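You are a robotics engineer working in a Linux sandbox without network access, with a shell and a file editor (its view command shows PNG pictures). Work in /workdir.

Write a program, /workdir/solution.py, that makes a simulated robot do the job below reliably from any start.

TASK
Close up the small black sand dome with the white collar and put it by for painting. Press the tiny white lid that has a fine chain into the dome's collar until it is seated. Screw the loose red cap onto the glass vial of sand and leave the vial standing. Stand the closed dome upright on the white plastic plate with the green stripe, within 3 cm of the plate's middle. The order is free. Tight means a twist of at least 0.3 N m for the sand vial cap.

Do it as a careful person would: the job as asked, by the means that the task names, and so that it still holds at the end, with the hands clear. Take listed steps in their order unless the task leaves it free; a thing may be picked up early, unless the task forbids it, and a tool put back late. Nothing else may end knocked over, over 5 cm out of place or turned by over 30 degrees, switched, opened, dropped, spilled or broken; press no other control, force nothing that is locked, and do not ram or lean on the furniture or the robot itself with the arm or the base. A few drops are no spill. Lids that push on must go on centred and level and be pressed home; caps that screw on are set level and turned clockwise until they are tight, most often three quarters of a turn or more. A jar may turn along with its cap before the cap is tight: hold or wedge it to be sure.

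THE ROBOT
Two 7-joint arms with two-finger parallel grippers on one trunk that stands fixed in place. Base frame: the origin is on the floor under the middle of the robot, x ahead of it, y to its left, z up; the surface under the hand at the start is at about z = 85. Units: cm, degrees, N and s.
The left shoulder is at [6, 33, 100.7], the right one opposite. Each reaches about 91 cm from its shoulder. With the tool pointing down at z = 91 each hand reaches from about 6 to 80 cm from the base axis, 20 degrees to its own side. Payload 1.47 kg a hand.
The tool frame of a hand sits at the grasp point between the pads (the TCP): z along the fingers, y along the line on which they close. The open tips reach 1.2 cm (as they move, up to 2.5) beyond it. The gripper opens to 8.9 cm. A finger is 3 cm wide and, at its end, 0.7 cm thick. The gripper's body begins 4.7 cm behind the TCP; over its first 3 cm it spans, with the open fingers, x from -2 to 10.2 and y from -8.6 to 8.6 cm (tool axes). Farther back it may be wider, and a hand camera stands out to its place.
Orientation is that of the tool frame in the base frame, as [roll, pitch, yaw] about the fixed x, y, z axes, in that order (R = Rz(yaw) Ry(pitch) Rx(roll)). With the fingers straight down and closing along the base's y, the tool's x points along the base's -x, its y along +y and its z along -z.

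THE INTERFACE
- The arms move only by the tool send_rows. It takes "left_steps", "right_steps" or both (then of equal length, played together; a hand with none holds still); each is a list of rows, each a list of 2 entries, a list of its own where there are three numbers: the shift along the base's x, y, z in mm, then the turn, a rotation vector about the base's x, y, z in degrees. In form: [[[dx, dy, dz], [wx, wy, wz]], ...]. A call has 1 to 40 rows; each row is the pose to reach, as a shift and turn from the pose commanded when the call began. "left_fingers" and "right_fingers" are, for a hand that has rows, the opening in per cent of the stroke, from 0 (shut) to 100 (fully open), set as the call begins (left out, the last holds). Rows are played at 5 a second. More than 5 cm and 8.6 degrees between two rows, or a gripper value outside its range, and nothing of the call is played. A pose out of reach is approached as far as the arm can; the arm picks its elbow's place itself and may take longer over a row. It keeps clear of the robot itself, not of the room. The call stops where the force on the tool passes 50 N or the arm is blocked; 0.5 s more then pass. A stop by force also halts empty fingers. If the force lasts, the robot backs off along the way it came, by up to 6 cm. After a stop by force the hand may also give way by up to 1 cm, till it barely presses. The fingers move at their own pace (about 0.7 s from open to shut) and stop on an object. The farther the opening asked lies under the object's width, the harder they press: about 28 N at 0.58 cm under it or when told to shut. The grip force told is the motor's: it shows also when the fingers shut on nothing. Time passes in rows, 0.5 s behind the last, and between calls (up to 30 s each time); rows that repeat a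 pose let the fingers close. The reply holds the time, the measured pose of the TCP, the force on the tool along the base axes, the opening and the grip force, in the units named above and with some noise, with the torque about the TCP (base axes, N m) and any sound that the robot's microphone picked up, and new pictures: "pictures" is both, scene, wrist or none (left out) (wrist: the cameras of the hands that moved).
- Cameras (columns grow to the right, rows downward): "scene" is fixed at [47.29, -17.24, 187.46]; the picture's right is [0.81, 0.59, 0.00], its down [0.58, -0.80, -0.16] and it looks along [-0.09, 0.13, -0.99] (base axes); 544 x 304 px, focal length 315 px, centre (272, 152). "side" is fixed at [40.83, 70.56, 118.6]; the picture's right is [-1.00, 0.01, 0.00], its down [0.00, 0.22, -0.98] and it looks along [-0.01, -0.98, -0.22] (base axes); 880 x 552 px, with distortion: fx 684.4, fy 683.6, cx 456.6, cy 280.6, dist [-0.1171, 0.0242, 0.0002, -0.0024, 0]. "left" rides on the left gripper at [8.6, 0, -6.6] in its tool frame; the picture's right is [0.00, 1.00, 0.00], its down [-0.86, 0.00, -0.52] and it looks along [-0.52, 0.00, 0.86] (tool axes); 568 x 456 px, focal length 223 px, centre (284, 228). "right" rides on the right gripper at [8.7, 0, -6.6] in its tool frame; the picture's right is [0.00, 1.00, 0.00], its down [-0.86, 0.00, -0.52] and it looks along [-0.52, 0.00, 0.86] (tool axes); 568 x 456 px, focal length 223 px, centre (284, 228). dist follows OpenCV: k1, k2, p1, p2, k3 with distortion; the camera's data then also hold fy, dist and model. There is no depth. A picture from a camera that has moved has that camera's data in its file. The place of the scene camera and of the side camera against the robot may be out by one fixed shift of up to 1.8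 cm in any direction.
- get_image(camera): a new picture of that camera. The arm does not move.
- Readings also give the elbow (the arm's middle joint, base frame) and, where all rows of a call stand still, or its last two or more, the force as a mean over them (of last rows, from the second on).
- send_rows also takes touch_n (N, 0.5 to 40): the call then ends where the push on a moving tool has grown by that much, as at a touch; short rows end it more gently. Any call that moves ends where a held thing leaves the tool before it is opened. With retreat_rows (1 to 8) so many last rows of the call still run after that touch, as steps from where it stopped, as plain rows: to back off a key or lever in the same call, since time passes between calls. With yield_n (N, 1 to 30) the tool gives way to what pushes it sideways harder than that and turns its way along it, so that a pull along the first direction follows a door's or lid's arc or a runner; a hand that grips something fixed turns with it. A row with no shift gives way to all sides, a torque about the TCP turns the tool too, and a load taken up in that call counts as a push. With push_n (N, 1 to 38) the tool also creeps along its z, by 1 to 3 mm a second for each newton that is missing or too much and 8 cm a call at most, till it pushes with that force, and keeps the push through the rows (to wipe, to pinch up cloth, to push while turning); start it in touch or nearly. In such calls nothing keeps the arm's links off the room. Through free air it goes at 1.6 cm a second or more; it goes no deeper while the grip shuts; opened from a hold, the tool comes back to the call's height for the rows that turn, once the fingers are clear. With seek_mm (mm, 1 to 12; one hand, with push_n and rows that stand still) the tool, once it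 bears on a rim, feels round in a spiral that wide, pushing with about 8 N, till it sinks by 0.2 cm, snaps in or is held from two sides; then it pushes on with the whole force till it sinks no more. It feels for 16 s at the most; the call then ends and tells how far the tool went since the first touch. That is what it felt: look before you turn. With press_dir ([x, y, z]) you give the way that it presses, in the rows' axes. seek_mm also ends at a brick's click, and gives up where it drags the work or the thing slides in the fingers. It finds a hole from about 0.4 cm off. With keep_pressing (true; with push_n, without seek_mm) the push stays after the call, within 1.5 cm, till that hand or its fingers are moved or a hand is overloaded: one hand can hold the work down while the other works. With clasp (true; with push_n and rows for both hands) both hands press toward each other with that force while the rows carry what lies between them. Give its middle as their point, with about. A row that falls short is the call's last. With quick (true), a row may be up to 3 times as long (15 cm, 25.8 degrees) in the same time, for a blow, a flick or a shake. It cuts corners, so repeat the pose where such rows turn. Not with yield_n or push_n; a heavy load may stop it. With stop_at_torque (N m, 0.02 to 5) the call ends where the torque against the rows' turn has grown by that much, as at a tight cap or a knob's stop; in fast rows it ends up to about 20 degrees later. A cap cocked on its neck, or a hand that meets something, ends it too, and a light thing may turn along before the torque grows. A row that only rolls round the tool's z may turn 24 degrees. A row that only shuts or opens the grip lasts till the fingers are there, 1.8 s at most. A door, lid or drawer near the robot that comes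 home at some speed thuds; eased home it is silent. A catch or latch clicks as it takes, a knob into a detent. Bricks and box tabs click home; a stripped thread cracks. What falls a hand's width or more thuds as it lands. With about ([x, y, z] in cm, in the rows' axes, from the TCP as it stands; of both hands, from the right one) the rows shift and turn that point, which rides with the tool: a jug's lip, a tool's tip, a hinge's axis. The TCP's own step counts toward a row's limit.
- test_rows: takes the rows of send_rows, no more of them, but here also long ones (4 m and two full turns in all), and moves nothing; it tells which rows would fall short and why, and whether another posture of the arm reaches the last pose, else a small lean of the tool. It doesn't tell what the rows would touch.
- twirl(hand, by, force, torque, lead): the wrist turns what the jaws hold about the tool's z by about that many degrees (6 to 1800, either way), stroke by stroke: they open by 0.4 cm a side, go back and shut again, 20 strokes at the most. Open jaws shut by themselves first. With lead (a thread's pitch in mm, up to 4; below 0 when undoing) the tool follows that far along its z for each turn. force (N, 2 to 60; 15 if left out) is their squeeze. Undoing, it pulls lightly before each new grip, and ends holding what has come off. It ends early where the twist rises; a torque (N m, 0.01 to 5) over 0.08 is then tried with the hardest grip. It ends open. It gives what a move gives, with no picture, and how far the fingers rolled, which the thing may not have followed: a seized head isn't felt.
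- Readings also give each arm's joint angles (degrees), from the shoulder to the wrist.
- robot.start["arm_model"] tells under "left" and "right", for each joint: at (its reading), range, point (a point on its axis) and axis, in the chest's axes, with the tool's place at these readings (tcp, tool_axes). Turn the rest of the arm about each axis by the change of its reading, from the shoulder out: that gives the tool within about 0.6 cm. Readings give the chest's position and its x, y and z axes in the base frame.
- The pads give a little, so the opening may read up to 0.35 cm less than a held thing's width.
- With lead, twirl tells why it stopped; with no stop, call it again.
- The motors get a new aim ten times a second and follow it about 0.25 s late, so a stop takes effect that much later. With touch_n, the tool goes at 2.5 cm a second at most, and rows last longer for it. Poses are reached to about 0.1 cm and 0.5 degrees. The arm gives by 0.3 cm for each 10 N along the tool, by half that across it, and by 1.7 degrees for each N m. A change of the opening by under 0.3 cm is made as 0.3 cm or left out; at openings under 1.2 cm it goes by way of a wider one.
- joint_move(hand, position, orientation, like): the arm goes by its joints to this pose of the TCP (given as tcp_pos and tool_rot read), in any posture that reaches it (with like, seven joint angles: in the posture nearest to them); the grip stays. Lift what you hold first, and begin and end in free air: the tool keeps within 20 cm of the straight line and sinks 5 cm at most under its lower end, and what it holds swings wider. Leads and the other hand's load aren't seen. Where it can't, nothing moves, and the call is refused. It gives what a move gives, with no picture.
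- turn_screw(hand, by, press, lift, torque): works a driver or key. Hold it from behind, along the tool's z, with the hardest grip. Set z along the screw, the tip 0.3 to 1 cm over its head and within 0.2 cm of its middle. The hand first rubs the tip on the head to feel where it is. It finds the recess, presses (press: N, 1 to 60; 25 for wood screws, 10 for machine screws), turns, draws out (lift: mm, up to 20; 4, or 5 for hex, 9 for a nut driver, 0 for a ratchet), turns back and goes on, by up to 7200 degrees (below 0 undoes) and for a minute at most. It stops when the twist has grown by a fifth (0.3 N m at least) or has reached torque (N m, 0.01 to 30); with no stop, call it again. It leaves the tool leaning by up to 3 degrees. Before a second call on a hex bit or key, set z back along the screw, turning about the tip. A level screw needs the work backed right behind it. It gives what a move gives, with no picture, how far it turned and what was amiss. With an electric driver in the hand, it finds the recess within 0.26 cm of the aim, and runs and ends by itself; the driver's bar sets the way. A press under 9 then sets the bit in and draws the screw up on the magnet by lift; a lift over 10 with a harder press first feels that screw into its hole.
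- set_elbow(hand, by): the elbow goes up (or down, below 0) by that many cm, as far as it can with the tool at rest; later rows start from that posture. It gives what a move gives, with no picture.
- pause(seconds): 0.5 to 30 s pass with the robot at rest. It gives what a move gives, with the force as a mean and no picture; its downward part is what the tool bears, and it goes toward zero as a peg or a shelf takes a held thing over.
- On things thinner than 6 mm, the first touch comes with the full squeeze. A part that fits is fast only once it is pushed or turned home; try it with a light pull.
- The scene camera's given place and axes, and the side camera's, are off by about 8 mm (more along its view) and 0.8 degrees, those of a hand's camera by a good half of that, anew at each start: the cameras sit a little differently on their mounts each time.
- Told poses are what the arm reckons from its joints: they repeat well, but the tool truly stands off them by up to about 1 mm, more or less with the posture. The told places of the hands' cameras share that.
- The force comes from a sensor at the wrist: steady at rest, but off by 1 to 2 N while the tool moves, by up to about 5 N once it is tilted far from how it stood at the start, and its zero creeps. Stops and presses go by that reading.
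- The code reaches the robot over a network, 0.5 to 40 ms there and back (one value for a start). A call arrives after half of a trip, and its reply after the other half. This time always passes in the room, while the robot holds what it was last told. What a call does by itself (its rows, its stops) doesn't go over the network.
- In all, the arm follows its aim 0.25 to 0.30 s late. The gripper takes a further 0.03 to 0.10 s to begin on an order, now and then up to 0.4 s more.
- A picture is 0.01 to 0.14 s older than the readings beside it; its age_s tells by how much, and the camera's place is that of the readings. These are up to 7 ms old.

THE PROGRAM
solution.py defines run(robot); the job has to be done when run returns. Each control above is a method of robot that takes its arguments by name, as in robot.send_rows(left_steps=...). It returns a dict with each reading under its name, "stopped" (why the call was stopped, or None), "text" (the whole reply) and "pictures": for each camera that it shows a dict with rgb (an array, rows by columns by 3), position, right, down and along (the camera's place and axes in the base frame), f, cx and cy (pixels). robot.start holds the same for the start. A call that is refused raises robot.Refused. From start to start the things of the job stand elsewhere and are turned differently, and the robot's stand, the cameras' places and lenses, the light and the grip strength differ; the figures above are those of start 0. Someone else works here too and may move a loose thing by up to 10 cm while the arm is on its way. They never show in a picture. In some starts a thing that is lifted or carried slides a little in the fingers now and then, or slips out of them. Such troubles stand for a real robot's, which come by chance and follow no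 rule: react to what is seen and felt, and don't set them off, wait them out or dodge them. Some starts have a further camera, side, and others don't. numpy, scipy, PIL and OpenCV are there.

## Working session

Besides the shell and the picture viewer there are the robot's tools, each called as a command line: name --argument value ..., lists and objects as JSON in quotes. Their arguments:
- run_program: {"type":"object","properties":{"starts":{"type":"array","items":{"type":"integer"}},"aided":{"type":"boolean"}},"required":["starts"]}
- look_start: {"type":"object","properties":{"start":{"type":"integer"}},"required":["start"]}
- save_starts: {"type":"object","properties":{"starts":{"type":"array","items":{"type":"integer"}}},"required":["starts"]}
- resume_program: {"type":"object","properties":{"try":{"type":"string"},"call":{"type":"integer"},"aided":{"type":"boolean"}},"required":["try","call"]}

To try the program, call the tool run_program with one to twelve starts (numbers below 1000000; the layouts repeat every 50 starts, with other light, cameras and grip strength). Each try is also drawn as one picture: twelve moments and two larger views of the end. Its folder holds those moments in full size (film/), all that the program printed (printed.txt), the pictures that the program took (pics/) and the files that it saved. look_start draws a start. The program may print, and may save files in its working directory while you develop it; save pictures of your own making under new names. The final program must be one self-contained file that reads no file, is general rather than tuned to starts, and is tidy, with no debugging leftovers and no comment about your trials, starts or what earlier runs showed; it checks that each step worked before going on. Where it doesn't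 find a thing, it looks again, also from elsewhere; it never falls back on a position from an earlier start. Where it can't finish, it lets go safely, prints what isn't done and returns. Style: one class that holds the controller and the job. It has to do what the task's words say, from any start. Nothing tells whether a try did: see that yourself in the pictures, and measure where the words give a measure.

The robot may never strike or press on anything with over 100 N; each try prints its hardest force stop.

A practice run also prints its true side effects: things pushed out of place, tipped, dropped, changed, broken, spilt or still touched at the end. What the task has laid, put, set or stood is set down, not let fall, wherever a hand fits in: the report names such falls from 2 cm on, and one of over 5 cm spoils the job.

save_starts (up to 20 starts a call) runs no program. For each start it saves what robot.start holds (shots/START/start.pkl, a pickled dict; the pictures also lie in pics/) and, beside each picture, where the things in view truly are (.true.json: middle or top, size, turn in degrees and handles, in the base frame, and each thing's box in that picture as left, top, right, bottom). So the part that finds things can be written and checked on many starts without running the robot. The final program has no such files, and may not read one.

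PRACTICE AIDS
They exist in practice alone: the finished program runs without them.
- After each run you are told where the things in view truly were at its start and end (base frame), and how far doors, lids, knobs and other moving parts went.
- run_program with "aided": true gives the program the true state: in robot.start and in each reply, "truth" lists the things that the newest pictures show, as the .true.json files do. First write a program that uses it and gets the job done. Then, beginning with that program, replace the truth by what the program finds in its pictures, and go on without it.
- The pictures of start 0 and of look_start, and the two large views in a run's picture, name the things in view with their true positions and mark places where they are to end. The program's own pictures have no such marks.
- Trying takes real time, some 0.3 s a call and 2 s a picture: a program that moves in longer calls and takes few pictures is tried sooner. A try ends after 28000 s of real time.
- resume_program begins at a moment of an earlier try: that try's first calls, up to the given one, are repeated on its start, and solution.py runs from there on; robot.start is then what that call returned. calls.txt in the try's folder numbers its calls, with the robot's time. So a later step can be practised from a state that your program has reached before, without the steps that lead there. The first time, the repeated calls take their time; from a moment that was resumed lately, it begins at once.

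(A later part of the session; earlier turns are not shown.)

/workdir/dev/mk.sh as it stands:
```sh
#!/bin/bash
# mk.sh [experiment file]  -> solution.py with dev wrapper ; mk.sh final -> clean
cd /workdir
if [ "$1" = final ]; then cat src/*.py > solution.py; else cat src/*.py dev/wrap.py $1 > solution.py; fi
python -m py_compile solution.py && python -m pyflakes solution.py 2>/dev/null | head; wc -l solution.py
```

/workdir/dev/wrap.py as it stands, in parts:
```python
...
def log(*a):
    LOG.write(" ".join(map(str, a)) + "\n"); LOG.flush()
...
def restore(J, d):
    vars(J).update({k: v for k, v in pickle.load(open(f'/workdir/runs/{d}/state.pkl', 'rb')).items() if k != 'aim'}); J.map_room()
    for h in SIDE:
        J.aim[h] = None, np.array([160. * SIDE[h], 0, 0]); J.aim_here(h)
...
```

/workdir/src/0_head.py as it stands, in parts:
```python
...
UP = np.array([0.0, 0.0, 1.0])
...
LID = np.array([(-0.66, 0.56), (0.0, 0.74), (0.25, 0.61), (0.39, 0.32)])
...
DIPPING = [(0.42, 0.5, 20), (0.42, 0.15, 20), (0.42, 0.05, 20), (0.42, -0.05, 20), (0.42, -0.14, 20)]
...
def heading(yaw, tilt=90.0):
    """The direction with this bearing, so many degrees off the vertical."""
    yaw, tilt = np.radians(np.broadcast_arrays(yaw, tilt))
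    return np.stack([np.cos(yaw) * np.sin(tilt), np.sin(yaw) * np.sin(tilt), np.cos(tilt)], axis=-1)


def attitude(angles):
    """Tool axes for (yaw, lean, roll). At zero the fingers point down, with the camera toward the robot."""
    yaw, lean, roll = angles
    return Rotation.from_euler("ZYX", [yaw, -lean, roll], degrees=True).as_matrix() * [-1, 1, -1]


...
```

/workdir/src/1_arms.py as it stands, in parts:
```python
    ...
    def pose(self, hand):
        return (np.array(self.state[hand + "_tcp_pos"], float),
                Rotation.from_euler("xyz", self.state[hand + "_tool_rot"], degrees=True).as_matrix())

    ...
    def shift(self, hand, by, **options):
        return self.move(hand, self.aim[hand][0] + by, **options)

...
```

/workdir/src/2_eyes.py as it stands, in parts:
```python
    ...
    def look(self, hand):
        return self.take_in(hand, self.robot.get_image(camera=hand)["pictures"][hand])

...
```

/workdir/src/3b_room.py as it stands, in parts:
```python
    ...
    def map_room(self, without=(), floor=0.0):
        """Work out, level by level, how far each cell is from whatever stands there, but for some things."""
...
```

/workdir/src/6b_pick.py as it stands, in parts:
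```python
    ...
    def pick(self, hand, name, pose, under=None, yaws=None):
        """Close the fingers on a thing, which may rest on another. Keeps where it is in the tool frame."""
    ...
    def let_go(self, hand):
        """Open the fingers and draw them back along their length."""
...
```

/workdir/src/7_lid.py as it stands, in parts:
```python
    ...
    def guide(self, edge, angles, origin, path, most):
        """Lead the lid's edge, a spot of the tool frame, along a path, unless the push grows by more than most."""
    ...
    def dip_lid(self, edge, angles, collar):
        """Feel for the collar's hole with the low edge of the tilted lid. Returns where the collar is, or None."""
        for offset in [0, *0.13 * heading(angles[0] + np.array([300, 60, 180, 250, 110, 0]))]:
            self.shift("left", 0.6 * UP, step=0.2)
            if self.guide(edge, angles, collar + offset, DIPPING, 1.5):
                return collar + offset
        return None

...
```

```bash
cd /workdir; cat > dev/e33.py <<'E'

CASES={46:('073_start157',[46.03,-1.53,89.27],[46.41,-1.17,89.94,42.38,0]),
 52:('073_start156',[52.48,4.48,89.39],[52.89,4.8,90.09,113.25,0]),
 54:('073_start154',[54.5,8.61,89.33],[54.88,8.85,90.04,61.76,0])}
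def main(J):
    global SHOW; SHOW=('dome','lid')
    d,collar,lid=min(CASES.values(), key=lambda c: np.linalg.norm(np.array(c[1][:2])-J.state['left_tcp_pos'][:2]-3*heading(100)[:2]))
    restore(J,d); collar=np.array(collar); lid=np.array(lid); J.rim=collar[2]; J.places={'dome':np.append(collar,[0,0])}; J.map_room()
    J.aim['left']=J.aim['left'][0],np.array([280.,0,0])
    J.pick('left','lid',lid,under='dome'); J.look('left')
    place, angles = J.aim['left']
    edge = (np.append(lid[:2], collar[2]) + LID[0, 1] * heading(angles[0]) - place) @ attitude(angles) * [1, 0, 1]
    felt=J.dip_lid(edge,angles,collar); J.look('left')
    for wp in [(0.6,-0.14,20),(0.8,-0.13,20),(0.86,-0.13,15),(0.93,-0.13,10),(0.99,-0.13,5),(1.05,-0.14,0),(1.05,-0.25,0)]:
        J.guide(edge,angles,felt,[wp],4); J.look('left')
    J.let_go('left'); J.look('left')
E
dev/mk.sh dev/e33.py
```

```text
1463 solution.py
```

resume_program --try "073_start157" --call 91 --aided true

```text
start 157: the program ran to its end; ended at 259 s after 1 calls; force stops 0; side effects: none; picture: runs/074_start157/film.png
truly, at the start (base frame, cm): sand dome middle [46.4, -1.7, 87.2], turned -150.0 degrees; sand vial middle [47.5, 5.9, 88.3], turned 42.0 degrees; styrene plate middle [47.7, -21.4, 85.2], turned -87.0 degrees; sand vial cap middle [56.0, -18.0, 85.5], turned -90.0 degrees; brass wire offcut middle [61.0, 1.5, 85.2], turned -88.0 degrees; pin vice middle [61.7, -10.3, 85.4], turned 84.0 degrees; ruled memo pad middle [69.7, 18.5, 85.2], turned -128.0 degrees; steam dome middle [74.4, 15.6, 89.4], turned -124.0 degrees; fine paint brush middle [64.9, -22.4, 85.3], turned 82.0 degrees
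truly, at the end (base frame, cm): sand dome middle [46.2, -1.5, 87.2], turned -149.0 degrees; sand vial middle [47.5, 5.9, 88.3], turned 42.0 degrees; styrene plate middle [47.7, -21.4, 85.2], turned -87.0 degrees; chained dome lid middle [46.6, -1.2, 89.8], turned -105.0 degrees; lid chain toggle middle [46.5, -1.4, 86.8], turned to -0.9 degrees (shut 0.0, open 110.0); brass wire offcut middle [61.0, 1.5, 85.2], turned -88.0 degrees; pin vice middle [61.7, -10.3, 85.4], turned 84.0 degrees; sand vial cap middle [56.0, -18.0, 85.5], turned -90.0 degrees; ruled memo pad middle [69.7, 18.5, 85.2], turned -128.0 degrees; steam dome middle [74.4, 15.6, 89.4], turned -124.0 degrees; engine black jar lid middle [75.0, -13.0, 88.8], turned -90.0 degrees; engine black paint jar middle [75.0, -13.0, 87.0], turned -90.0 degrees; red marking pen middle [68.7, 27.6, 85.3], turned 136.0 degrees; fine paint brush middle [64.9, -22.4, 85.3], turned 82.0 degrees; small parts bag middle [72.4, 26.4, 85.2]; glue cap middle [77.2, 23.7, 92.0], turned -78.0 degrees
truly, parts that move: lid chain toggle turns from 0 (shut) to 110 (open) degrees: -9.2 at the start, -9.7 to 45 on the way, -0.9 at the end; locomotive bell turns from 0 (shut) to 50 (open) degrees: 0 at the start, 0 to 0 on the way, 0 at the end; smokebox door turns from 0 (shut) to 100 (open) degrees: 0 at the start, 0 to 0 on the way, 0 at the end; parts box lid turns from 0 (shut) to 105 (open) degrees: -0 at the start, -0 to -0 on the way, -0 at the end
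<run_path>.Job.Setback: the left hand fell short
```

```bash
cd /workdir; grep "mv l\|look\|Error" runs/074_start157/log.txt | sed 's/  */ /g; s/ Tz.*//; s/look l v[0-9]* \[[^]]*\]//' | cut -c1-150
```

```text
 mv l #1 [51.18, 3.11, 95.86] [288. 0. 0.] F [-0.5, 0.3, -0.1]
 J.pick('left','lid',lid,under='dome'); J.look('left')
```

```bash
cd /workdir; head -12 runs/074_start157/log.txt | cut -c1-250; grep "look l" runs/073_start157/log.txt | sed -n 18,28p | cut -c1-80;  grep -n "v91\|v90\|v9[2-5] " runs/073_start157/log.txt | cut -c1-100
```

```text
>pick(left,lid,[ 52.89   4.8   90.09 113.25   0.  ]) #0 t=253
  <choose(left,1.96,grasps) = ([52.89  4.8  92.22],[149.  -0.   0.],0.00) (0.1s)
  mv l #1 [51.18, 3.11, 95.86] [288.   0.   0.] F [-0.5, 0.3, -0.1] Tz 0.0 g 1.92 0.1  [ -18   90  120   94  -88  120 -175] [ 52.9   4.8  96.2 149.   -0.    0. ] clock: 259.4
left_tcp_pos: [51.18, 3.11, 95.86]
left_tool_rot: [179.8, 0.2, 107.6]
left_contact_force: [-0.5, 0.3, -0.1]
left_ft_torque: [-0.03, -0.08, 0.0]
left_finger_gap: 1.92
left_finger_force: 0.
  !pick Setback('the left hand fell short') #1
Traceback (most recent call last):
  File "solution.py", line 1432, in run
      look l v77 [ 46.3  -0.1  92.9 280.   13.4  -9.4] [dome [46.3, -1.5, 87.2] 
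112:      look l v91 [48.5  0.2 95.4 40.   0.   0. ] [dome [46.2, -1.5, 87.2] tilt=0] [vial [47.5, 5
113:      <find((<v85>,<v87>,<v89>,<v91>),dome,[46.18 -1.73],13) = ((0.30,[46.03 -1.53 89.26  0.    
```

```bash
cd /workdir; python - <<'E'
import re
s=open('dev/e33.py').read()
s=re.sub(r"d,collar,lid=min.*\n","d,collar,lid=CASES[CASE]\n",s).replace("    J.aim['left']=J.aim['left'][0],np.array([280.,0,0])\n","")+"CASE=46\n"
open('dev/e33.py','w').write(s)
E
dev/mk.sh dev/e33.py; cat > dev/mv.sh <<'E'
#!/bin/bash
grep "mv l\|look\|Error\|^==" /workdir/runs/$1/log.txt | sed 's/  */ /g; s/ Tz.*//; s/look l v[0-9]* \[[^]]*\]//' | awk '/mv l/{printf "\n%s", $0; next} {printf "%s", $0}' | cut -c1-170; echo
E
chmod +x dev/mv.sh
```

```text
1463 solution.py
```

resume_program --try "073_start157" --call 91 --aided true

```text
start 157: the program ran to its end; ended at 297 s after 29 calls; force stops 0; side effects: none; picture: runs/075_start157/film.png
truly, at the start (base frame, cm): sand dome middle [46.4, -1.7, 87.2], turned -150.0 degrees; sand vial middle [47.5, 5.9, 88.3], turned 42.0 degrees; styrene plate middle [47.7, -21.4, 85.2], turned -87.0 degrees; sand vial cap middle [56.0, -18.0, 85.5], turned -90.0 degrees; brass wire offcut middle [61.0, 1.5, 85.2], turned -88.0 degrees; pin vice middle [61.7, -10.3, 85.4], turned 84.0 degrees; ruled memo pad middle [69.7, 18.5, 85.2], turned -128.0 degrees; steam dome middle [74.4, 15.6, 89.4], turned -124.0 degrees; fine paint brush middle [64.9, -22.4, 85.3], turned 82.0 degrees
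truly, at the end (base frame, cm): sand dome middle [45.8, -1.3, 87.2], turned -150.0 degrees; sand vial middle [47.5, 5.9, 88.3], turned 42.0 degrees; styrene plate middle [47.7, -21.4, 85.2], turned -87.0 degrees; chained dome lid middle [45.7, -1.3, 89.3], turned -106.0 degrees; brass wire offcut middle [61.0, 1.5, 85.2], turned -88.0 degrees; pin vice middle [61.7, -10.3, 85.4], turned 84.0 degrees; sand vial cap middle [56.0, -18.0, 85.5], turned -90.0 degrees; fine paint brush middle [64.9, -22.4, 85.3], turned 82.0 degrees; engine black jar lid middle [75.0, -13.0, 88.8], turned -90.0 degrees; ruled memo pad middle [69.7, 18.5, 85.2], turned -128.0 degrees; engine black paint jar middle [75.0, -13.0, 87.0], turned -90.0 degrees; steam dome middle [74.4, 15.6, 89.4], turned -124.0 degrees; soft dusting brush middle [69.5, -24.0, 85.5], turned 96.0 degrees; red marking pen middle [68.7, 27.6, 85.3], turned 136.0 degrees; small parts bag middle [72.4, 26.4, 85.2]; glue cap middle [77.2, 23.7, 92.0], turned -78.0 degrees
```

```bash
cd /workdir; dev/mv.sh 075_start157
```

```text
 mv l #2 [46.46, -1.19, 92.51] [140. -0. 0.] F [-0.4, 0.0, 0.0]
 mv l #3 [46.46, -1.19, 92.16] [140. -0. 0.] F [-0.7, 0.0, 0.2] [dome [46.2, -1.5, 87.2] tilt=0] [lid [46.5, -1.1, 89.8] tilt=1]
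 mv l #7 [45.37, -0.99, 92.6] [140. -20. 0.] F [-0.2, 0.1, 0.1]
 mv l #8 [45.36, -0.99, 92.27] [140. -20. 0.] F [-0.4, -0.1, 0.1]
 mv l #9 [45.35, -1.0, 92.15] [140. -20. 0.] F [-0.7, -0.1, 0.1]
 mv l #10 [45.35, -0.99, 92.05] [140. -20. 0.] F [-0.6, 0.1, 0.1]
 mv l #11 [45.36, -0.97, 91.97] [140. -20. 0.] F [-0.5, 0.2, 0.0] [dome [46.2, -1.5, 87.2] tilt=0] [lid [46.1, -1.5, 89.8] tilt=20]
 mv l #13 [45.28, -0.94, 91.97] [140. -20. 0.] F [-0.4, 0.0, 0.1] [dome [46.2, -1.5, 87.2] tilt=0] [lid [46.0, -1.5, 89.8] tilt=20]
 mv l #15 [45.13, -0.79, 91.96] [140. -20. 0.] F [-0.5, 0.2, 0.1] [dome [46.0, -1.5, 87.2] tilt=2] [lid [45.8, -1.3, 89.8] tilt=20]
 mv l #17 [45.22, -0.86, 92.04] [140. -15. 0.] F [-0.6, -0.2, -0.1] [dome [46.0, -1.4, 87.2] tilt=2] [lid [45.8, -1.3, 89.8] tilt=15]
 mv l #19 [45.41, -0.99, 92.08] [140. -10. 0.] F [-0.3, -0.1, 0.1] [dome [46.0, -1.4, 87.2] tilt=2] [lid [45.8, -1.3, 89.8] tilt=10]
 mv l #21 [45.49, -1.13, 92.0] [140. -5. 0.] F [-0.4, 0.1, 0.0] [dome [45.8, -1.3, 87.2] tilt=1] [lid [45.7, -1.3, 89.7] tilt=5]
 mv l #23 [45.62, -1.24, 91.98] [140. -0. 0.] F [-0.6, 0.2, 0.2] [dome [45.8, -1.3, 87.2] tilt=1] [lid [45.7, -1.2, 89.7] tilt=1]
 mv l #25 [45.61, -1.22, 91.88] [140. -0. 0.] F [0.0, -0.1, 0.0] [dome [45.8, -1.3, 87.2] tilt=1] [lid [45.7, -1.2, 89.6] tilt=1] [dome [45.8, -1.3, 87.2] tilt=0] [lid [4
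```

```bash
cd /workdir; cat > dev/e34.py <<'E'

CASES={46:('073_start157',[46.03,-1.53,89.27],[46.41,-1.17,89.94,42.38,0]),
 52:('073_start156',[52.48,4.48,89.39],[52.89,4.8,90.09,113.25,0]),
 54:('073_start154',[54.5,8.61,89.33],[54.88,8.85,90.04,61.76,0])}
VAR=dict(
 A=[(0.6,-0.14,20),(0.8,-0.13,20),(1.05,-0.14,0),(1.05,-0.25,0)],
 B=[(0.6,-0.14,20),(0.8,-0.13,20),(0.93,-0.13,10),(1.05,-0.14,0),(1.05,-0.25,0)],
 C=[(0.6,-0.16,20),(0.8,-0.21,20),(1.05,-0.22,0),(1.05,-0.27,0)],
 D=[(0.6,-0.16,20),(1.0,-0.21,20),(1.05,-0.2,10),(1.1,-0.2,0),(1.1,-0.27,0)])
GRID=[(0,l,h) for h in (0.05,0,-0.05) for l in (0,0.12,-0.12)]
def tr(J,n):
    J.robot.get_image(camera='left'); return np.array(J.robot.T[n]['centre'])
def main(J):
    global SHOW; SHOW=('dome','lid')
    d,collar,lid=CASES[CASE]
    restore(J,d); collar=np.array(collar); lid=np.array(lid); J.rim=collar[2]; J.places={'dome':np.append(collar,[0,0])}; J.map_room()
    J.pick('left','lid',lid,under='dome')
    place, angles = J.aim['left']; m=J.pose('left')[0]
    edge = (np.append(lid[:2], collar[2]) + LID[0, 1] * heading(angles[0]) - place) @ attitude(angles) * [1, 0, 1]
    ah,la=heading(angles[0]),heading(angles[0]+90)
    offs=[]; log('== pick',m-place)
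    for k in range(4):
        J.shift('left',0.1*UP+0.025*np.array([1,1,0]),hold=3)
        offs.append((tr(J,'chained dome lid')-(J.aim['left'][0]+attitude(angles)@edge-0.56*ah))[:2])
    off=np.mean(offs,0); log('== off',off); home=None
    for e in GRID:
        for name,path in VAR.items():
            J.shift('left',0.6*UP,step=0.2,hold=3)
            dome=tr(J,'sand dome')[:2]; c=np.append(dome-off,collar[2]); home=c if home is None else home
            o=c+e[0]*ah+e[1]*la+e[2]*UP
            ok=J.guide(edge,angles,o,DIPPING,1.5); f0=J.state['left_contact_force'][2]; fs=[]
            if ok:
                for wp in path:
                    J.guide(edge,angles,o,[wp],4); fs.append(J.state['left_contact_force'][2])
                    if fs[-1]>4: break
            z=J.pose('left')[0][2]-collar[2]-edge[2]
            l=tr(J,'chained dome lid'); dm=np.array(J.robot.T['sand dome']['centre'])
            good=ok and np.linalg.norm((l-dm)[:2])<0.15 and l[2]<89.75
            log('==',name,e,'OK ' if good else 'BAD' if ok else 'dip',f0,fs,f'z{z:.2f} lid-dome',np.array([(l-dm)@ah,(l-dm)@la]),l[2],'drag',np.array([(dm[:2]-dome)@ah[:2],(dm[:2]-dome)@la[:2]]))
            if good:
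                back=(home-c)@ah-0.5
                J.shift('left',back*ah,step=0.1)
    J.let_go('left')
CASE=46
E
dev/mk.sh dev/e34.py
```

```text
1491 solution.py
```

resume_program --try "073_start157" --call 91 --aided true

```text
start 157: the program ran to its end; ended at 1110 s after 440 calls; force stops 0; side effects: none; picture: runs/076_start157/film.png
truly, at the start (base frame, cm): sand dome middle [46.4, -1.7, 87.2], turned -150.0 degrees; sand vial middle [47.5, 5.9, 88.3], turned 42.0 degrees; styrene plate middle [47.7, -21.4, 85.2], turned -87.0 degrees; sand vial cap middle [56.0, -18.0, 85.5], turned -90.0 degrees; brass wire offcut middle [61.0, 1.5, 85.2], turned -88.0 degrees; pin vice middle [61.7, -10.3, 85.4], turned 84.0 degrees; ruled memo pad middle [69.7, 18.5, 85.2], turned -128.0 degrees; steam dome middle [74.4, 15.6, 89.4], turned -124.0 degrees; fine paint brush middle [64.9, -22.4, 85.3], turned 82.0 degrees
truly, at the end (base frame, cm): sand dome middle [45.4, -1.6, 87.2], turned -131.0 degrees; sand vial middle [47.5, 5.9, 88.3], turned 42.0 degrees; styrene plate middle [47.7, -21.4, 85.2], turned -87.0 degrees; chained dome lid middle [45.3, -1.6, 89.3], turned -95.0 degrees; brass wire offcut middle [61.0, 1.5, 85.2], turned -88.0 degrees; pin vice middle [61.7, -10.3, 85.4], turned 84.0 degrees; sand vial cap middle [56.0, -18.0, 85.5], turned -90.0 degrees; fine paint brush middle [64.9, -22.4, 85.3], turned 82.0 degrees; engine black jar lid middle [75.0, -13.0, 88.8], turned -90.0 degrees; engine black paint jar middle [75.0, -13.0, 87.0], turned -90.0 degrees; ruled memo pad middle [69.7, 18.5, 85.2], turned -128.0 degrees; steam dome middle [74.4, 15.6, 89.4], turned -124.0 degrees; soft dusting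 brush middle [69.5, -24.0, 85.5], turned 96.0 degrees; red marking pen middle [68.7, 27.6, 85.3], turned 136.0 degrees; small parts bag middle [72.4, 26.4, 85.2]; glue cap middle [77.2, 23.7, 92.0], turned -78.0 degrees
```

```bash
cd /workdir; grep "^==\|Error" runs/076_start157/log.txt | sed 's/  */ /g'
```

```text
== pick [-0.02 0.03 0.05]
== off [ 0.1 -0.07]
== A (0, 0, 0.05) BAD 0.1 [0.1, 0.2, 2.6, 3.5] z0.03 lid-dome [ 0.49 -0.11] 89.8 drag [-0.06 0.08]
== B (0, 0, 0.05) BAD 0.2 [-0.1, 0.0, 0.2, 2.4, 3.6] z0.02 lid-dome [ 0.41 -0.18] 89.8 drag [0.01 0.14]
== C (0, 0, 0.05) OK 0.2 [0.4, 0.0, -0.2, 0.1] z-0.21 lid-dome [0.08 0.06] 89.6 drag [ 0.42 -0.04]
== D (0, 0, 0.05) BAD 0.0 [0.0, 0.1, -0.3, 0.0, -0.1] z-0.18 lid-dome [0.22 0.05] 89.6 drag [ 0.42 -0.04]
== A (0, 0.12, 0.05) BAD 0.1 [0.2, 0.5, 2.5, 4.1] z0.02 lid-dome [0.15 0.13] 89.8 drag [0.22 0.05]
== B (0, 0.12, 0.05) dip 2.6 [] z0.08 lid-dome [0.01 0.14] 90.0 drag [0. 0.]
== C (0, 0.12, 0.05) OK 0.0 [0.0, -0.3, -0.1, -0.1] z-0.13 lid-dome [ 0.14 -0.01] 89.7 drag [0.43 0.1 ]
== D (0, 0.12, 0.05) dip 2.7 [] z0.08 lid-dome [-0.06 0.08] 90.0 drag [0.08 0.06]
== A (0, -0.12, 0.05) BAD -0.1 [0.1, -0.2, 2.5, 3.7] z0.03 lid-dome [ 0.55 -0.19] 89.8 drag [-0.06 0.08]
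== B (0, -0.12, 0.05) BAD -0.1 [-0.1, 0.1, -0.1, 2.9, 4.7] z0.01 lid-dome [ 0.49 -0.11] 89.8 drag [0. 0.]
== C (0, -0.12, 0.05) BAD 1.0 [2.3, 2.3, 3.7, 3.6] z0.04 lid-dome [ 0.13 -0.15] 89.8 drag [0.29 0.12]
== D (0, -0.12, 0.05) OK 0.1 [0.1, -0.3, 0.1, -0.1, 0.5] z-0.17 lid-dome [ 0.14 -0.01] 89.6 drag [ 0.35 -0.1 ]
== A (0, 0, 0) BAD -0.1 [-0.1, -0.2, 2.7, 4.0] z0.01 lid-dome [0.22 0.05] 89.8 drag [ 0.28 -0.02]
== B (0, 0, 0) BAD -0.3 [0.2, -0.5, 1.1, 2.1, 3.4] z0.00 lid-dome [ 0.35 -0.1 ] 89.8 drag [0.01 0.14]
== C (0, 0, 0) OK -0.2 [-0.5, -0.2, -0.7, -0.4] z-0.25 lid-dome [0.08 0.06] 89.6 drag [ 0.42 -0.04]
== D (0, 0, 0) OK -0.4 [-0.2, -0.3, -0.1, -0.2, -0.3] z-0.17 lid-dome [ 0.06 -0.08] 89.6 drag [0.5 0.03]
== A (0, 0.12, 0) OK -0.4 [-0.2, 0.0, -0.3, -0.2] z-0.17 lid-dome [ 0.14 -0.01] 89.6 drag [0.29 0.12]
== B (0, 0.12, 0) BAD -0.2 [-0.5, -0.3, -0.4, -0.3, -0.4] z-0.18 lid-dome [0.22 0.05] 89.6 drag [0.29 0.12]
== C (0, 0.12, 0) OK -0.5 [-0.5, -0.5, -0.6, -0.6] z-0.22 lid-dome [-0.06 0.08] 89.6 drag [0.5 0.03]
== D (0, 0.12, 0) dip 2.2 [] z0.04 lid-dome [-0.13 0.15] 90.0 drag [ 0.14 -0.01]
== A (0, -0.12, 0) BAD -0.3 [0.0, 0.0, -0.3, 0.0] z-0.19 lid-dome [0.22 0.05] 89.6 drag [ 0.27 -0.17]
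== B (0, -0.12, 0) BAD -0.3 [1.9, 0.0, 1.9, 3.8, 4.6] z0.04 lid-dome [ 0.21 -0.09] 89.9 drag [ 0.14 -0.01]
== C (0, -0.12, 0) BAD 0.2 [2.2, 2.5, 3.8, 4.8] z0.05 lid-dome [ 0.05 -0.22] 89.9 drag [0.29 0.12]
== D (0, -0.12, 0) BAD -0.4 [-0.6, -0.3, -0.6, -0.4, -0.6] z-0.18 lid-dome [0.36 0.04] 89.7 drag [ 0.21 -0.09]
== A (0, 0, -0.05) BAD -0.9 [-0.7, -0.4, -0.7, 0.4] z-0.19 lid-dome [ 0.28 -0.02] 89.6 drag [ 0.14 -0.01]
== B (0, 0, -0.05) BAD -0.4 [-0.4, -0.2, -0.5, -0.2, 0.7] z-0.23 lid-dome [0.22 0.05] 89.6 drag [ 0.28 -0.02]
== C (0, 0, -0.05) OK -0.5 [-0.4, -0.5, 0.0, 1.5] z-0.23 lid-dome [ 0.14 -0.01] 89.6 drag [ 0.28 -0.02]
== D (0, 0, -0.05) BAD -0.2 [0.1, -0.3, -0.5, 0.0, 1.9] z-0.21 lid-dome [0.22 0.05] 89.6 drag [ 0.28 -0.02]
== A (0, 0.12, -0.05) dip 2.3 [] z0.01 lid-dome [0.09 0.21] 90.0 drag [0. 0.]
== B (0, 0.12, -0.05) dip 2.2 [] z0.01 lid-dome [0.01 0.14] 90.0 drag [0. 0.]
== C (0, 0.12, -0.05) dip 2.6 [] z0.01 lid-dome [0.01 0.14] 90.0 drag [0. 0.]
== D (0, 0.12, -0.05) dip 2.6 [] z0.00 lid-dome [0.01 0.14] 90.0 drag [0. 0.]
== A (0, -0.12, -0.05) BAD -0.1 [0.3, 1.9, 4.4] z0.06 lid-dome [ 0.14 -0.01] 89.9 drag [ 0.28 -0.02]
== B (0, -0.12, -0.05) BAD 0.4 [0.1, 0.1, 2.8, 3.7, 5.4] z0.04 lid-dome [ 0.06 -0.08] 89.9 drag [ 0.28 -0.02]
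== C (0, -0.12, -0.05) OK 0.0 [0.1, -0.1, 0.5, 0.8] z-0.22 lid-dome [ 0.14 -0.01] 89.6 drag [ 0.27 -0.17]
== D (0, -0.12, -0.05) OK 0.3 [2.5, -0.1, -0.2, -0.1, 1.1] z-0.23 lid-dome [0.08 0.06] 89.6 drag [ 0.41 -0.18]
```

```bash
cd /workdir; cat src/0_head.py; cat src/7_lid.py
```

```text
"""Close the sand dome, cap the sand vial and stand the dome on the plate."""
import contextlib
import itertools
from collections import namedtuple
from types import SimpleNamespace

import cv2
import numpy as np
from scipy import ndimage
from scipy.optimize import least_squares
from scipy.spatial.transform import Rotation

UP = np.array([0.0, 0.0, 1.0])
SIDE = {"left": 1, "right": -1}
OTHER = {"left": "right", "right": "left"}
STROKE = 8.89
CELL, RISE = 0.2, 0.4
AREA = (np.array([20.0, -54.0]), np.array([90.0, 58.0]))
# Where the left hand looks over the bench from, as x, y, yaw and lean; the right hand mirrors it.
SURVEY = [(46, 24, 10, 0), (62, 26, 70, -25), (60, 10, 30, 10), (52, 16, 150, -10), (44, 2, 100, -25)]

# Turned shapes as (height along the axis, radius), in cm.
LID = np.array([(-0.66, 0.56), (0.0, 0.74), (0.25, 0.61), (0.39, 0.32)])
COLLAR = np.array([(0.0, 0.95)])
BODY = np.array([(-4.25, 2.2), (-2.0, 2.15), (-1.1, 1.8), (-0.4, 1.2)])
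CAP = np.array([(-0.55, 1.45), (0.5, 1.45)])
VIAL = np.array([(0.1, 1.38), (5.0, 1.38), (6.6, 1.15)])
PLATE = np.array([12.0, 8.4])

# lies: the ways a thing may rest, as the shape to fit, its stuff, the height of its origin and its tilt;
# merit: the least fit that is believed; hang: how far it reaches below its origin when carried;
# depth: how far the finger tips go past its origin.
Thing = namedtuple("Thing", "lies merit width height hang depth")
THINGS = {
    "dome": Thing([(COLLAR, "white", 4.35, 0), (COLLAR, "white", 4.75, 0)], 0.12, 4.3, 4.9, 4.35, 3.3),
    "vial": Thing([(VIAL, None, 0, 0), (CAP + [6.6, 0], "red", 0, 0)], 0.08, 2.8, 7.4, 0, -4.0),
    "cap": Thing([(CAP, "red", 0.55, 0), (CAP, "red", 1.45, 90)], 0.12, 2.9, 1.2, 1.5, 0.42),
    "lid": Thing([(LID, "white", -0.55, 76), (LID, "white", -0.35, 145)], 0.12, 1.4, 1.5, 3.7, 0.6),
    "plate": Thing([], 0.3, 0, 0, 0, 0)}
# The height and the yaws of the tool for a close look, where more than a plain one is needed.
SCANS = {"dome": (9.5, (40, 120, 200, 280)), "lid": (12, (40, 105, 170, 235))}
CHAIN = 3.2  # from the lid's flange to the middle of the bar at the chain's end
PLUG = 0.68  # from the lid's flange to its lower face
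BORE = 0.6  # the radius of the collar's hole
LID_YAW = 280  # of the left tool while the right camera watches the lid
# Two ways for the bar through the collar: along the bar in half lengths, height, and cm a row.
THREADING = [[(-0.95, 1, 0.3), (-0.95, 0.1, 0.15), (0.65, 0.1, 0.06), (0, -0.5, 0.08), (0, -2, 0.15)],
             [(-0.75, 1, 0.3), (-0.75, 0.22, 0.15), (0.5, 0.22, 0.05), (0, -0.5, 0.08), (0, -2, 0.15)]]
# The way of the lid's low edge into the collar: ahead of its middle, height, and tilt in degrees.
DIPPING = [(0.42, 0.5, 20), (0.42, 0.15, 20), (0.42, 0.05, 20), (0.42, -0.05, 20), (0.42, -0.14, 20)]
LEVELLING = [(0.6, -0.14, 20), (0.8, -0.13, 20), (1.05, -0.14, 0), (1.05, -0.25, 0)]
PITCH = 0.4
TWIST = 0.38
HINDRANCE = 10


def unit(v):
    return np.asarray(v, float) / np.linalg.norm(v, axis=-1, keepdims=True)


def heading(yaw, tilt=90.0):
    """The direction with this bearing, so many degrees off the vertical."""
    yaw, tilt = np.radians(np.broadcast_arrays(yaw, tilt))
    return np.stack([np.cos(yaw) * np.sin(tilt), np.sin(yaw) * np.sin(tilt), np.cos(tilt)], axis=-1)


def attitude(angles):
    """Tool axes for (yaw, lean, roll). At zero the fingers point down, with the camera toward the robot."""
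    yaw, lean, roll = angles
    return Rotation.from_euler("ZYX", [yaw, -lean, roll], degrees=True).as_matrix() * [-1, 1, -1]


def tip_reach(gap):
    """How far the finger tips stand beyond the TCP."""
    return np.sqrt(5.5 ** 2 - ((gap - 1.8) / 2) ** 2) - 3


def gripper_boxes(gap):
    """The gripper as boxes (x, y and z ranges) in the tool frame."""
    inner, tip = gap / 2, tip_reach(gap)
    finger = [(-1.5, 1.5, inner, inner + 0.7, tip - 3.8, tip),
              (-0.8, 0.8, inner + 0.7, inner + 1.35, tip - 4.5, tip - 1),
              (-1.4, 1.4, inner + 0.3, inner + 1.8, tip - 6.5, tip - 3.8)]
    finger += [(-0.7, 0.7, inner + 1.5 + 0.9 * k, inner + 2.4 + 0.9 * k, tip - 6.3 - 0.5 * k, tip - 4.9 - 0.5 * k)
               for k in range(4)]
    mirrored = [(x0, x1, -y1, -y0, z0, z1) for x0, x1, y0, y1, z0, z1 in finger]
    body = [(-2.3, 2.3, -5.1, 5.1, -8, -4.6), (-3.7, 3.7, -5, 5, -17, -8),
            (-5.6, -3.3, -1.7, 1.7, -12, -8.3), (7.4, 11, -1.3, 1.3, -10, -5.8), (-4.8, 4.8, -4.8, 4.8, -29, -17)]
    return np.array(finger + mirrored + body).reshape(-1, 3, 2)


class Job:
    class Setback(Exception):
        """A step did not go as planned."""

    def __init__(self, robot):
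        self.robot, self.state = robot, robot.start
        self.random = np.random.default_rng(0)
        self.aim = {hand: (None, np.zeros(3)) for hand in SIDE}
        self.mount = {hand: np.zeros(6) for hand in SIDE}
        self.matches = {hand: [] for hand in SIDE}
        self.overview = {hand: [] for hand in SIDE}
        self.held = {hand: None for hand in SIDE}
        self.table, self.rim, self.fumbles = 85.0, None, 0
        self.relief = np.zeros(self.cell(AREA[1]), np.float32)
        self.places, self.views, self.chosen, self.misses, self.tried = {}, [], [], [], []
        self.threaded = self.seated = self.tight = self.upset = False
        self.sound, self.sides = "", itertools.cycle((100, 340, 220))
        self.map_room()
        for hand in SIDE:
            self.aim_here(hand)

    # ---- the lid ----

    @staticmethod
    def upright(axis, yaw):
        """The tool's angles that stand this axis of its frame upright."""
        lean, roll = np.degrees([-np.arcsin(axis[0]), np.arctan2(axis[1], abs(axis[2]))])
        return np.array([yaw, np.clip(lean, -62, 45), roll])

    def watch_posts(self, collar):
        """Two poses from which the right camera sees the collar from the side, with their cost."""
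        posts, total = [], 0
        for wanted in (-105, -55):
            options = []
            for bearing, slope in itertools.product(range(-125, -19, 5), (60, 52, 44, 30)):
                angles = np.array([bearing - 90, 0, 5 - slope])
                place = collar + UP + 13 * heading(bearing, slope) - attitude(angles) @ [8.6, 0, -6.6]
                if all(35 <= abs(angles[0] - other[0]) <= 60 for _, other in posts):
                    options.append((place, angles, (60 - slope) / 4 + abs(bearing - wanted) / 30))
            place, angles, cost = self.choose("right", 0, options)
            if place is None:
                return [], cost
            posts, total = posts + [(place, angles)], total + cost
        return posts, total

    def dome_hindrance(self):
        """The cost of working on the dome where it stands."""
        collar = np.append(self.places["dome"][:2], self.table + 4.35)
        self.map_room(("dome",))
        cost = self.choose("left", 2.5, [(collar + 2.7 * UP, np.array([LID_YAW, 0, 0]), 0)])[2]
        self.map_room()
        return cost + self.watch_posts(collar)[1] / 2 + 10 * max(0, 1.5 - self.ease("left", collar, 12))

    def watch(self, posts, earlier=()):
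        """Pictures from the posts and from the left hand, with the cameras' places shifted as for earlier ones."""
        order, views = sorted(range(2), key=lambda k: abs(posts[k][1][0] - self.aim["right"][1][0])), {}
        for k in order:
            if np.linalg.norm(self.aim["right"][0] - posts[k][0]) > 0.1:
                self.travel("right", *posts[k], 0)
            views[k] = self.look("right")
        views = [views[0], views[1], self.look("left")]
        for view in views:
            view.free = self.free_pixels(view, 1)
        for view, before in zip(views, earlier):
            view.drift = before.drift
        return views

    def align(self, views, collar):
        """Shift the cameras' places till the views agree on the collar. Returns where that is."""
        found, _ = self.find_collar(views[:2], collar, 0.6)
        if np.linalg.norm((found - collar)[:2]) > 0.55:
            collar = np.append(found[:2], collar[2])
        for view in views:
            found, merit = self.find_collar([view], collar)
            if merit > 0.35:
                view.drift = collar - found
            elif view.hand == "right":
                raise self.Setback("the dome is not where it was")
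        return collar

    def find_held_lid(self, views):
        """Correct where the lid is in the fingers by what the views show."""
        held, (place, axes) = self.held["left"], self.pose("left")
        lid, _ = self.climb(self.judge(views, LID, None), self.carried("left", held),
                            np.array([0.15, 0.15, 0.15, 120, 8]), [0.1, 0.1, 0.1, 0, 0])
        held.spot, held.axis = (lid[:3] - place) @ axes, heading(lid[3], lid[4]) @ axes

    def bar_judge(self, views):
        """A function that tells, for each view, how well thin lines in it fit poses of the bar at the chain's end."""
        images = [cv2.GaussianBlur(np.dstack([view.log, np.float32(view.free)]), (0, 0), 0.7) for view in views]
        marks = np.linspace(-1.4, 1.4, 28)
        weights = np.select([abs(marks) < 0.15, abs(marks) < 1.05], [0, 1], -0.6)

        def merits(poses):
            points, found = poses[:, None, :3] + heading(poses[:, 3], poses[:, 4])[:, None] * marks[:, None], []
            for view, image in zip(views, images):
                pixels = self.project(view, points)
                span = pixels[:, -1:] - pixels[:, :1] + 1e-6
                on, *beside = (self.sample(image, pixels + unit(span)[..., ::-1] * [far, -far]) for far in (0, 3, -3))
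                ridge = np.linalg.norm(on[..., :3] - np.array(beside)[..., :3], axis=3).min(0)
                strength = (ridge / (ridge + 0.15) - 0.35) * on[..., 3]
                found.append(strength @ weights * np.linalg.norm(span[:, 0], axis=1) / 900)
            return np.array(found)

        return merits

    def find_bar(self, views, guess):
        """The middle of the hanging bar, and the way to its lower end."""
        merits, spread = self.bar_judge(views), np.array([0.18, 0.18, 0.18, 15, 20])
        found = [self.climb(merits, np.append(guess, [bearing, 105]), spread, [0.2, 0.2, 0.2, 0, 0])
                 for bearing in range(0, 360, 30)]
        bar, _ = max(found, key=lambda fitted: fitted[1])
        along = heading(bar[3], bar[4])
        return bar[:3], along * -np.sign(along[2])

    def find_collar(self, views, collar, doubt=0.17):
        spread = np.array([doubt, doubt, 0.15])
        found, merit = self.climb(self.judge(views, COLLAR, "white"), np.append(collar, [0, 0]),
                                  np.append(spread, [0, 0]), np.append(0.004 / spread ** 2, [0, 0]))
        return found[:3], merit

    def tug(self, over, collar):
        """Raise the lid bit by bit. Returns whether the chain stirs the dome, which shows that the bar is inside."""
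        seen = []
        for height in (-1.2, *np.arange(-0.7, 0.6, 0.15)):
            self.move("left", over + height * UP, step=0.1, hold=3)
            view = self.look("right")
            seen.append(self.project(view, self.find_collar([view], collar)[0]))
            if np.linalg.norm(seen[-1] - seen[0]) > 2.5:
                self.move("left", over - 1.2 * UP, step=0.08, hold=5)
                return True
        return False

    def thread_lid(self, collar):
        """Let the bar down through the collar, lower end first, and stand the lid on the collar's rim."""
        held, (posts, _) = self.held["left"], self.watch_posts(collar)
        if not posts:
            raise self.Setback("the right hand finds no place to watch the collar from")
        angles = self.upright(held.axis, LID_YAW)
        over = collar + CHAIN * UP - attitude(angles) @ held.spot
        if held.free:
            self.travel("left", over + 2.2 * UP, angles)
        else:
            self.shift("left", 0.9 * UP, step=0.2)
            for yaw in (self.aim["left"][1][0], LID_YAW):
                self.move("left", collar + (CHAIN - 1.2) * UP, [yaw, *angles[1:]], step=0.2, turn=5, spot=held.spot)
            views = self.watch(posts)
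            collar = self.align(views, collar)
            self.threaded = self.threaded or self.tug(over, collar)
        paths = iter(THREADING[:1] * 2 + THREADING[1:] + THREADING)
        while not self.threaded:
            held.free, path = True, next(paths, None)
            if path is None:
                raise self.Setback("the bar does not go through the collar")
            self.move("left", over + 1.8 * UP, step=0.3, hold=25)
            views = self.watch(posts)
            collar = self.align(views, collar)
            bar, low = self.find_bar(views, self.aim["left"][0] + attitude(angles) @ held.spot - CHAIN * UP)
            over, way = self.aim["left"][0] + collar - bar, [np.concatenate(self.aim["left"])]
            for along, height, step in path:
                way.extend(self.line(way[-1], np.append(over + along * low * [1, 1, 0] + height * UP, angles), step))
            held.free = False
            self.follow("left", np.array(way[1:]), hold=15)
            self.threaded = self.tug(over, collar)
        self.stand_lid(self.watch(posts, views), collar)

    def stand_lid(self, views, collar):
        """Stand the lid on the collar, too far off its middle to tip in, and toward where the fingers hang lowest."""
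        collar, _ = self.find_collar(views, collar)
        self.find_held_lid(views)
        held = self.held["left"]
        angles = self.upright(held.axis, LID_YAW)
        place = collar + PLUG * UP - attitude(angles) @ held.spot
        aside = 0.48 * unit(0.04 * heading(next(self.sides)) - attitude(angles)[:, 2] * [1, 1, 0])
        self.move("left", place + aside / 2 + 0.7 * UP, angles, step=0.2, turn=3)
        self.move("left", place + aside + 0.25 * UP, step=0.08)
        self.move("left", place + aside - 0.4 * UP, step=0.05, touch_n=2)
        self.let_go("left")

    def lid_on_dome(self, collar, covered):
        """The lid's pose, if the last close views show it on the collar or hanging from it."""
        if covered:
            rests, found = [(0.35, PLUG, 0)], []
        elif "lid" in self.places and np.linalg.norm(self.places["lid"][:2] - collar[:2]) < 6:
            rests, found = [(1.5, 0.2, 70), (2.3, -0.9, 120)], [(None, 0.25)]
        else:
            return None
        merits = self.judge(self.views, LID, "white")
        for (out, height, tilt), bearing in itertools.product(rests, range(0, 360, 60)):
            lid, merit = self.climb(merits, np.append(collar + out * heading(bearing) + height * UP, [bearing, tilt]),
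                                    np.array([0.15, 0.15, 0.1, 30, 8 * (out > 1)]) * (1 + out), [0.02, 0.02, 0.2, 0, 0])
            if covered or heading(lid[3])[:2] @ (lid[:2] - collar[:2]) * np.sign(lid[4]) > 0.9:
                found.append((lid, merit))
        return max(found, key=lambda fitted: fitted[1])[0]

    def guide(self, edge, angles, origin, path, most):
        """Lead the lid's edge, a spot of the tool frame, along a path, unless the push grows by more than most."""
        pushes = []
        for along, height, tilt in path:
            place = origin + along * heading(angles[0]) + height * UP
            self.move("left", place, angles - [0, tilt, 0], step=0.04, turn=1.5, spot=edge, hold=3)
            pushes.append(self.state["left_contact_force"][2])
            if pushes[-1] > pushes[0] + most:
                return False
        return True

    def dip_lid(self, edge, angles, collar):
        """Feel for the collar's hole with the low edge of the tilted lid. Returns where the collar is, or None."""
        for offset in [0, *0.13 * heading(angles[0] + np.array([300, 60, 180, 250, 110, 0]))]:
            self.shift("left", 0.6 * UP, step=0.2)
            if self.guide(edge, angles, collar + offset, DIPPING, 1.5):
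                return collar + offset
        return None

    def centre_lid(self, collar, lid):
        """Take the lid from the rim, dip its edge into the collar, and level it while that draws the dome along."""
        self.pick("left", "lid", lid, under="dome")
        place, angles = self.aim["left"]
        edge = (np.append(lid[:2], collar[2]) + LID[0, 1] * heading(angles[0]) - place) @ attitude(angles) * [1, 0, 1]
        for _ in range(3):
            felt = self.dip_lid(edge, angles, collar)
            if felt is None:
                break
            if self.guide(edge, angles, felt, LEVELLING, 4):
                self.let_go("left")
                return
            collar = felt + (LEVELLING[-1][0] - BORE) * heading(angles[0])
        self.thread_lid(collar)

    def push_down(self, collar, force):
        """Come down on the dome with the shut fingers. Returns how high over the collar their tips came to rest."""
        level, angles = collar + tip_reach(0) * UP, np.array([self.inward("left", collar), 0, 0])
        self.travel("left", level + 2.6 * UP, angles, 0)
        touched = self.move("left", level + 1.6 * UP, step=0.4, touch_n=4, hold=3)
        if touched or not self.move("left", level - (0.6 + force / 25) * UP, step=0.08, touch_n=force):
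            raise self.Setback("the dome is not where it was")
        height = self.pose("left")[0][2] - level[2]
        self.shift("left", 2.6 * UP, step=0.8)
        return height

    def feel_collar(self, collar):
        """Touch the open collar, and correct by that the heights that the pictures give."""
        error = self.push_down(collar, 2)
        if abs(error) > 0.4:
            raise self.Setback("the collar is not as high as it looks")
        self.table, self.rim = self.table + error, collar[2] + error
        for hand in SIDE:
            self.fit_mount(hand, self.matches[hand])
        return collar + error * UP

    def press_lid(self, collar):
        """Press the lid till it snaps in, and feel whether it then stands as low as a seated one."""
        for force in (12, 20, 30):
            self.push_down(collar, force)
            if "snap" in self.sound:
                break
        height, snapped = self.push_down(collar, 2), "snap" in self.sound
        self.seated = 0.5 < height < 0.85 + 0.1 * snapped and (snapped or self.tried[-2:] == ["press"] * 2)
        if self.seated:
            print(f"The lid {'snapped in and ' * snapped}stands {height:.2f} cm over the collar.")

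    def close_dome(self):
        """One round of closing the dome, begun with a look at how far that has got. Returns whether it is closed."""
        collar = self.locate("left", "dome")[:3]
        covered = self.shows(collar, "white")
        if covered and self.seated:
            return True
        if covered and self.rim:
            collar = np.append(collar[:2], self.rim)
        lid = self.lid_on_dome(collar, covered)
        if lid is None:
            self.locate("left", "vial")
        if self.dome_hindrance() > HINDRANCE:
            self.make_way(self.dome_hindrance, dome=[])
        elif lid is None:
            collar = self.feel_collar(collar)
            self.take("left", "lid")
            self.threaded, self.tried = False, []
            self.thread_lid(collar)
        elif not (covered and self.threaded):
            self.pick("left", "lid", lid, under="dome")
            self.thread_lid(collar)
        elif np.linalg.norm(lid[:2] - collar[:2]) > 0.17 and self.tried[-3:] != ["centre"] * 3:
            self.tried.append("centre")
            self.centre_lid(collar, lid)
        elif self.tried[-1:] == ["press"] and (lid[2] > collar[2] + 0.46 or self.tried[-2:] == ["press"] * 2):
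            self.tried.append("lift")
            self.pick("left", "lid", np.append(lid[:2], [collar[2] + 0.55, 0, 0]), "dome", [50 + next(self.sides) / 2])
            self.thread_lid(collar)
        else:
            self.tried.append("press")
            self.press_lid(collar)
        return False

    def put_dome_by(self):
        """One round of standing the dome on the plate. Returns whether it stands there."""
        plate, dome = self.locate("right", "plate"), self.locate("right", "dome")
        off = np.linalg.norm(dome[:2] - plate[:2])
        if off < 1.5:
            print(f"The dome stands {off:.1f} cm from the plate's middle.")
            return True
        self.locate("right", "vial")
        self.carry("dome", [(plate, 0)])
        return False
```

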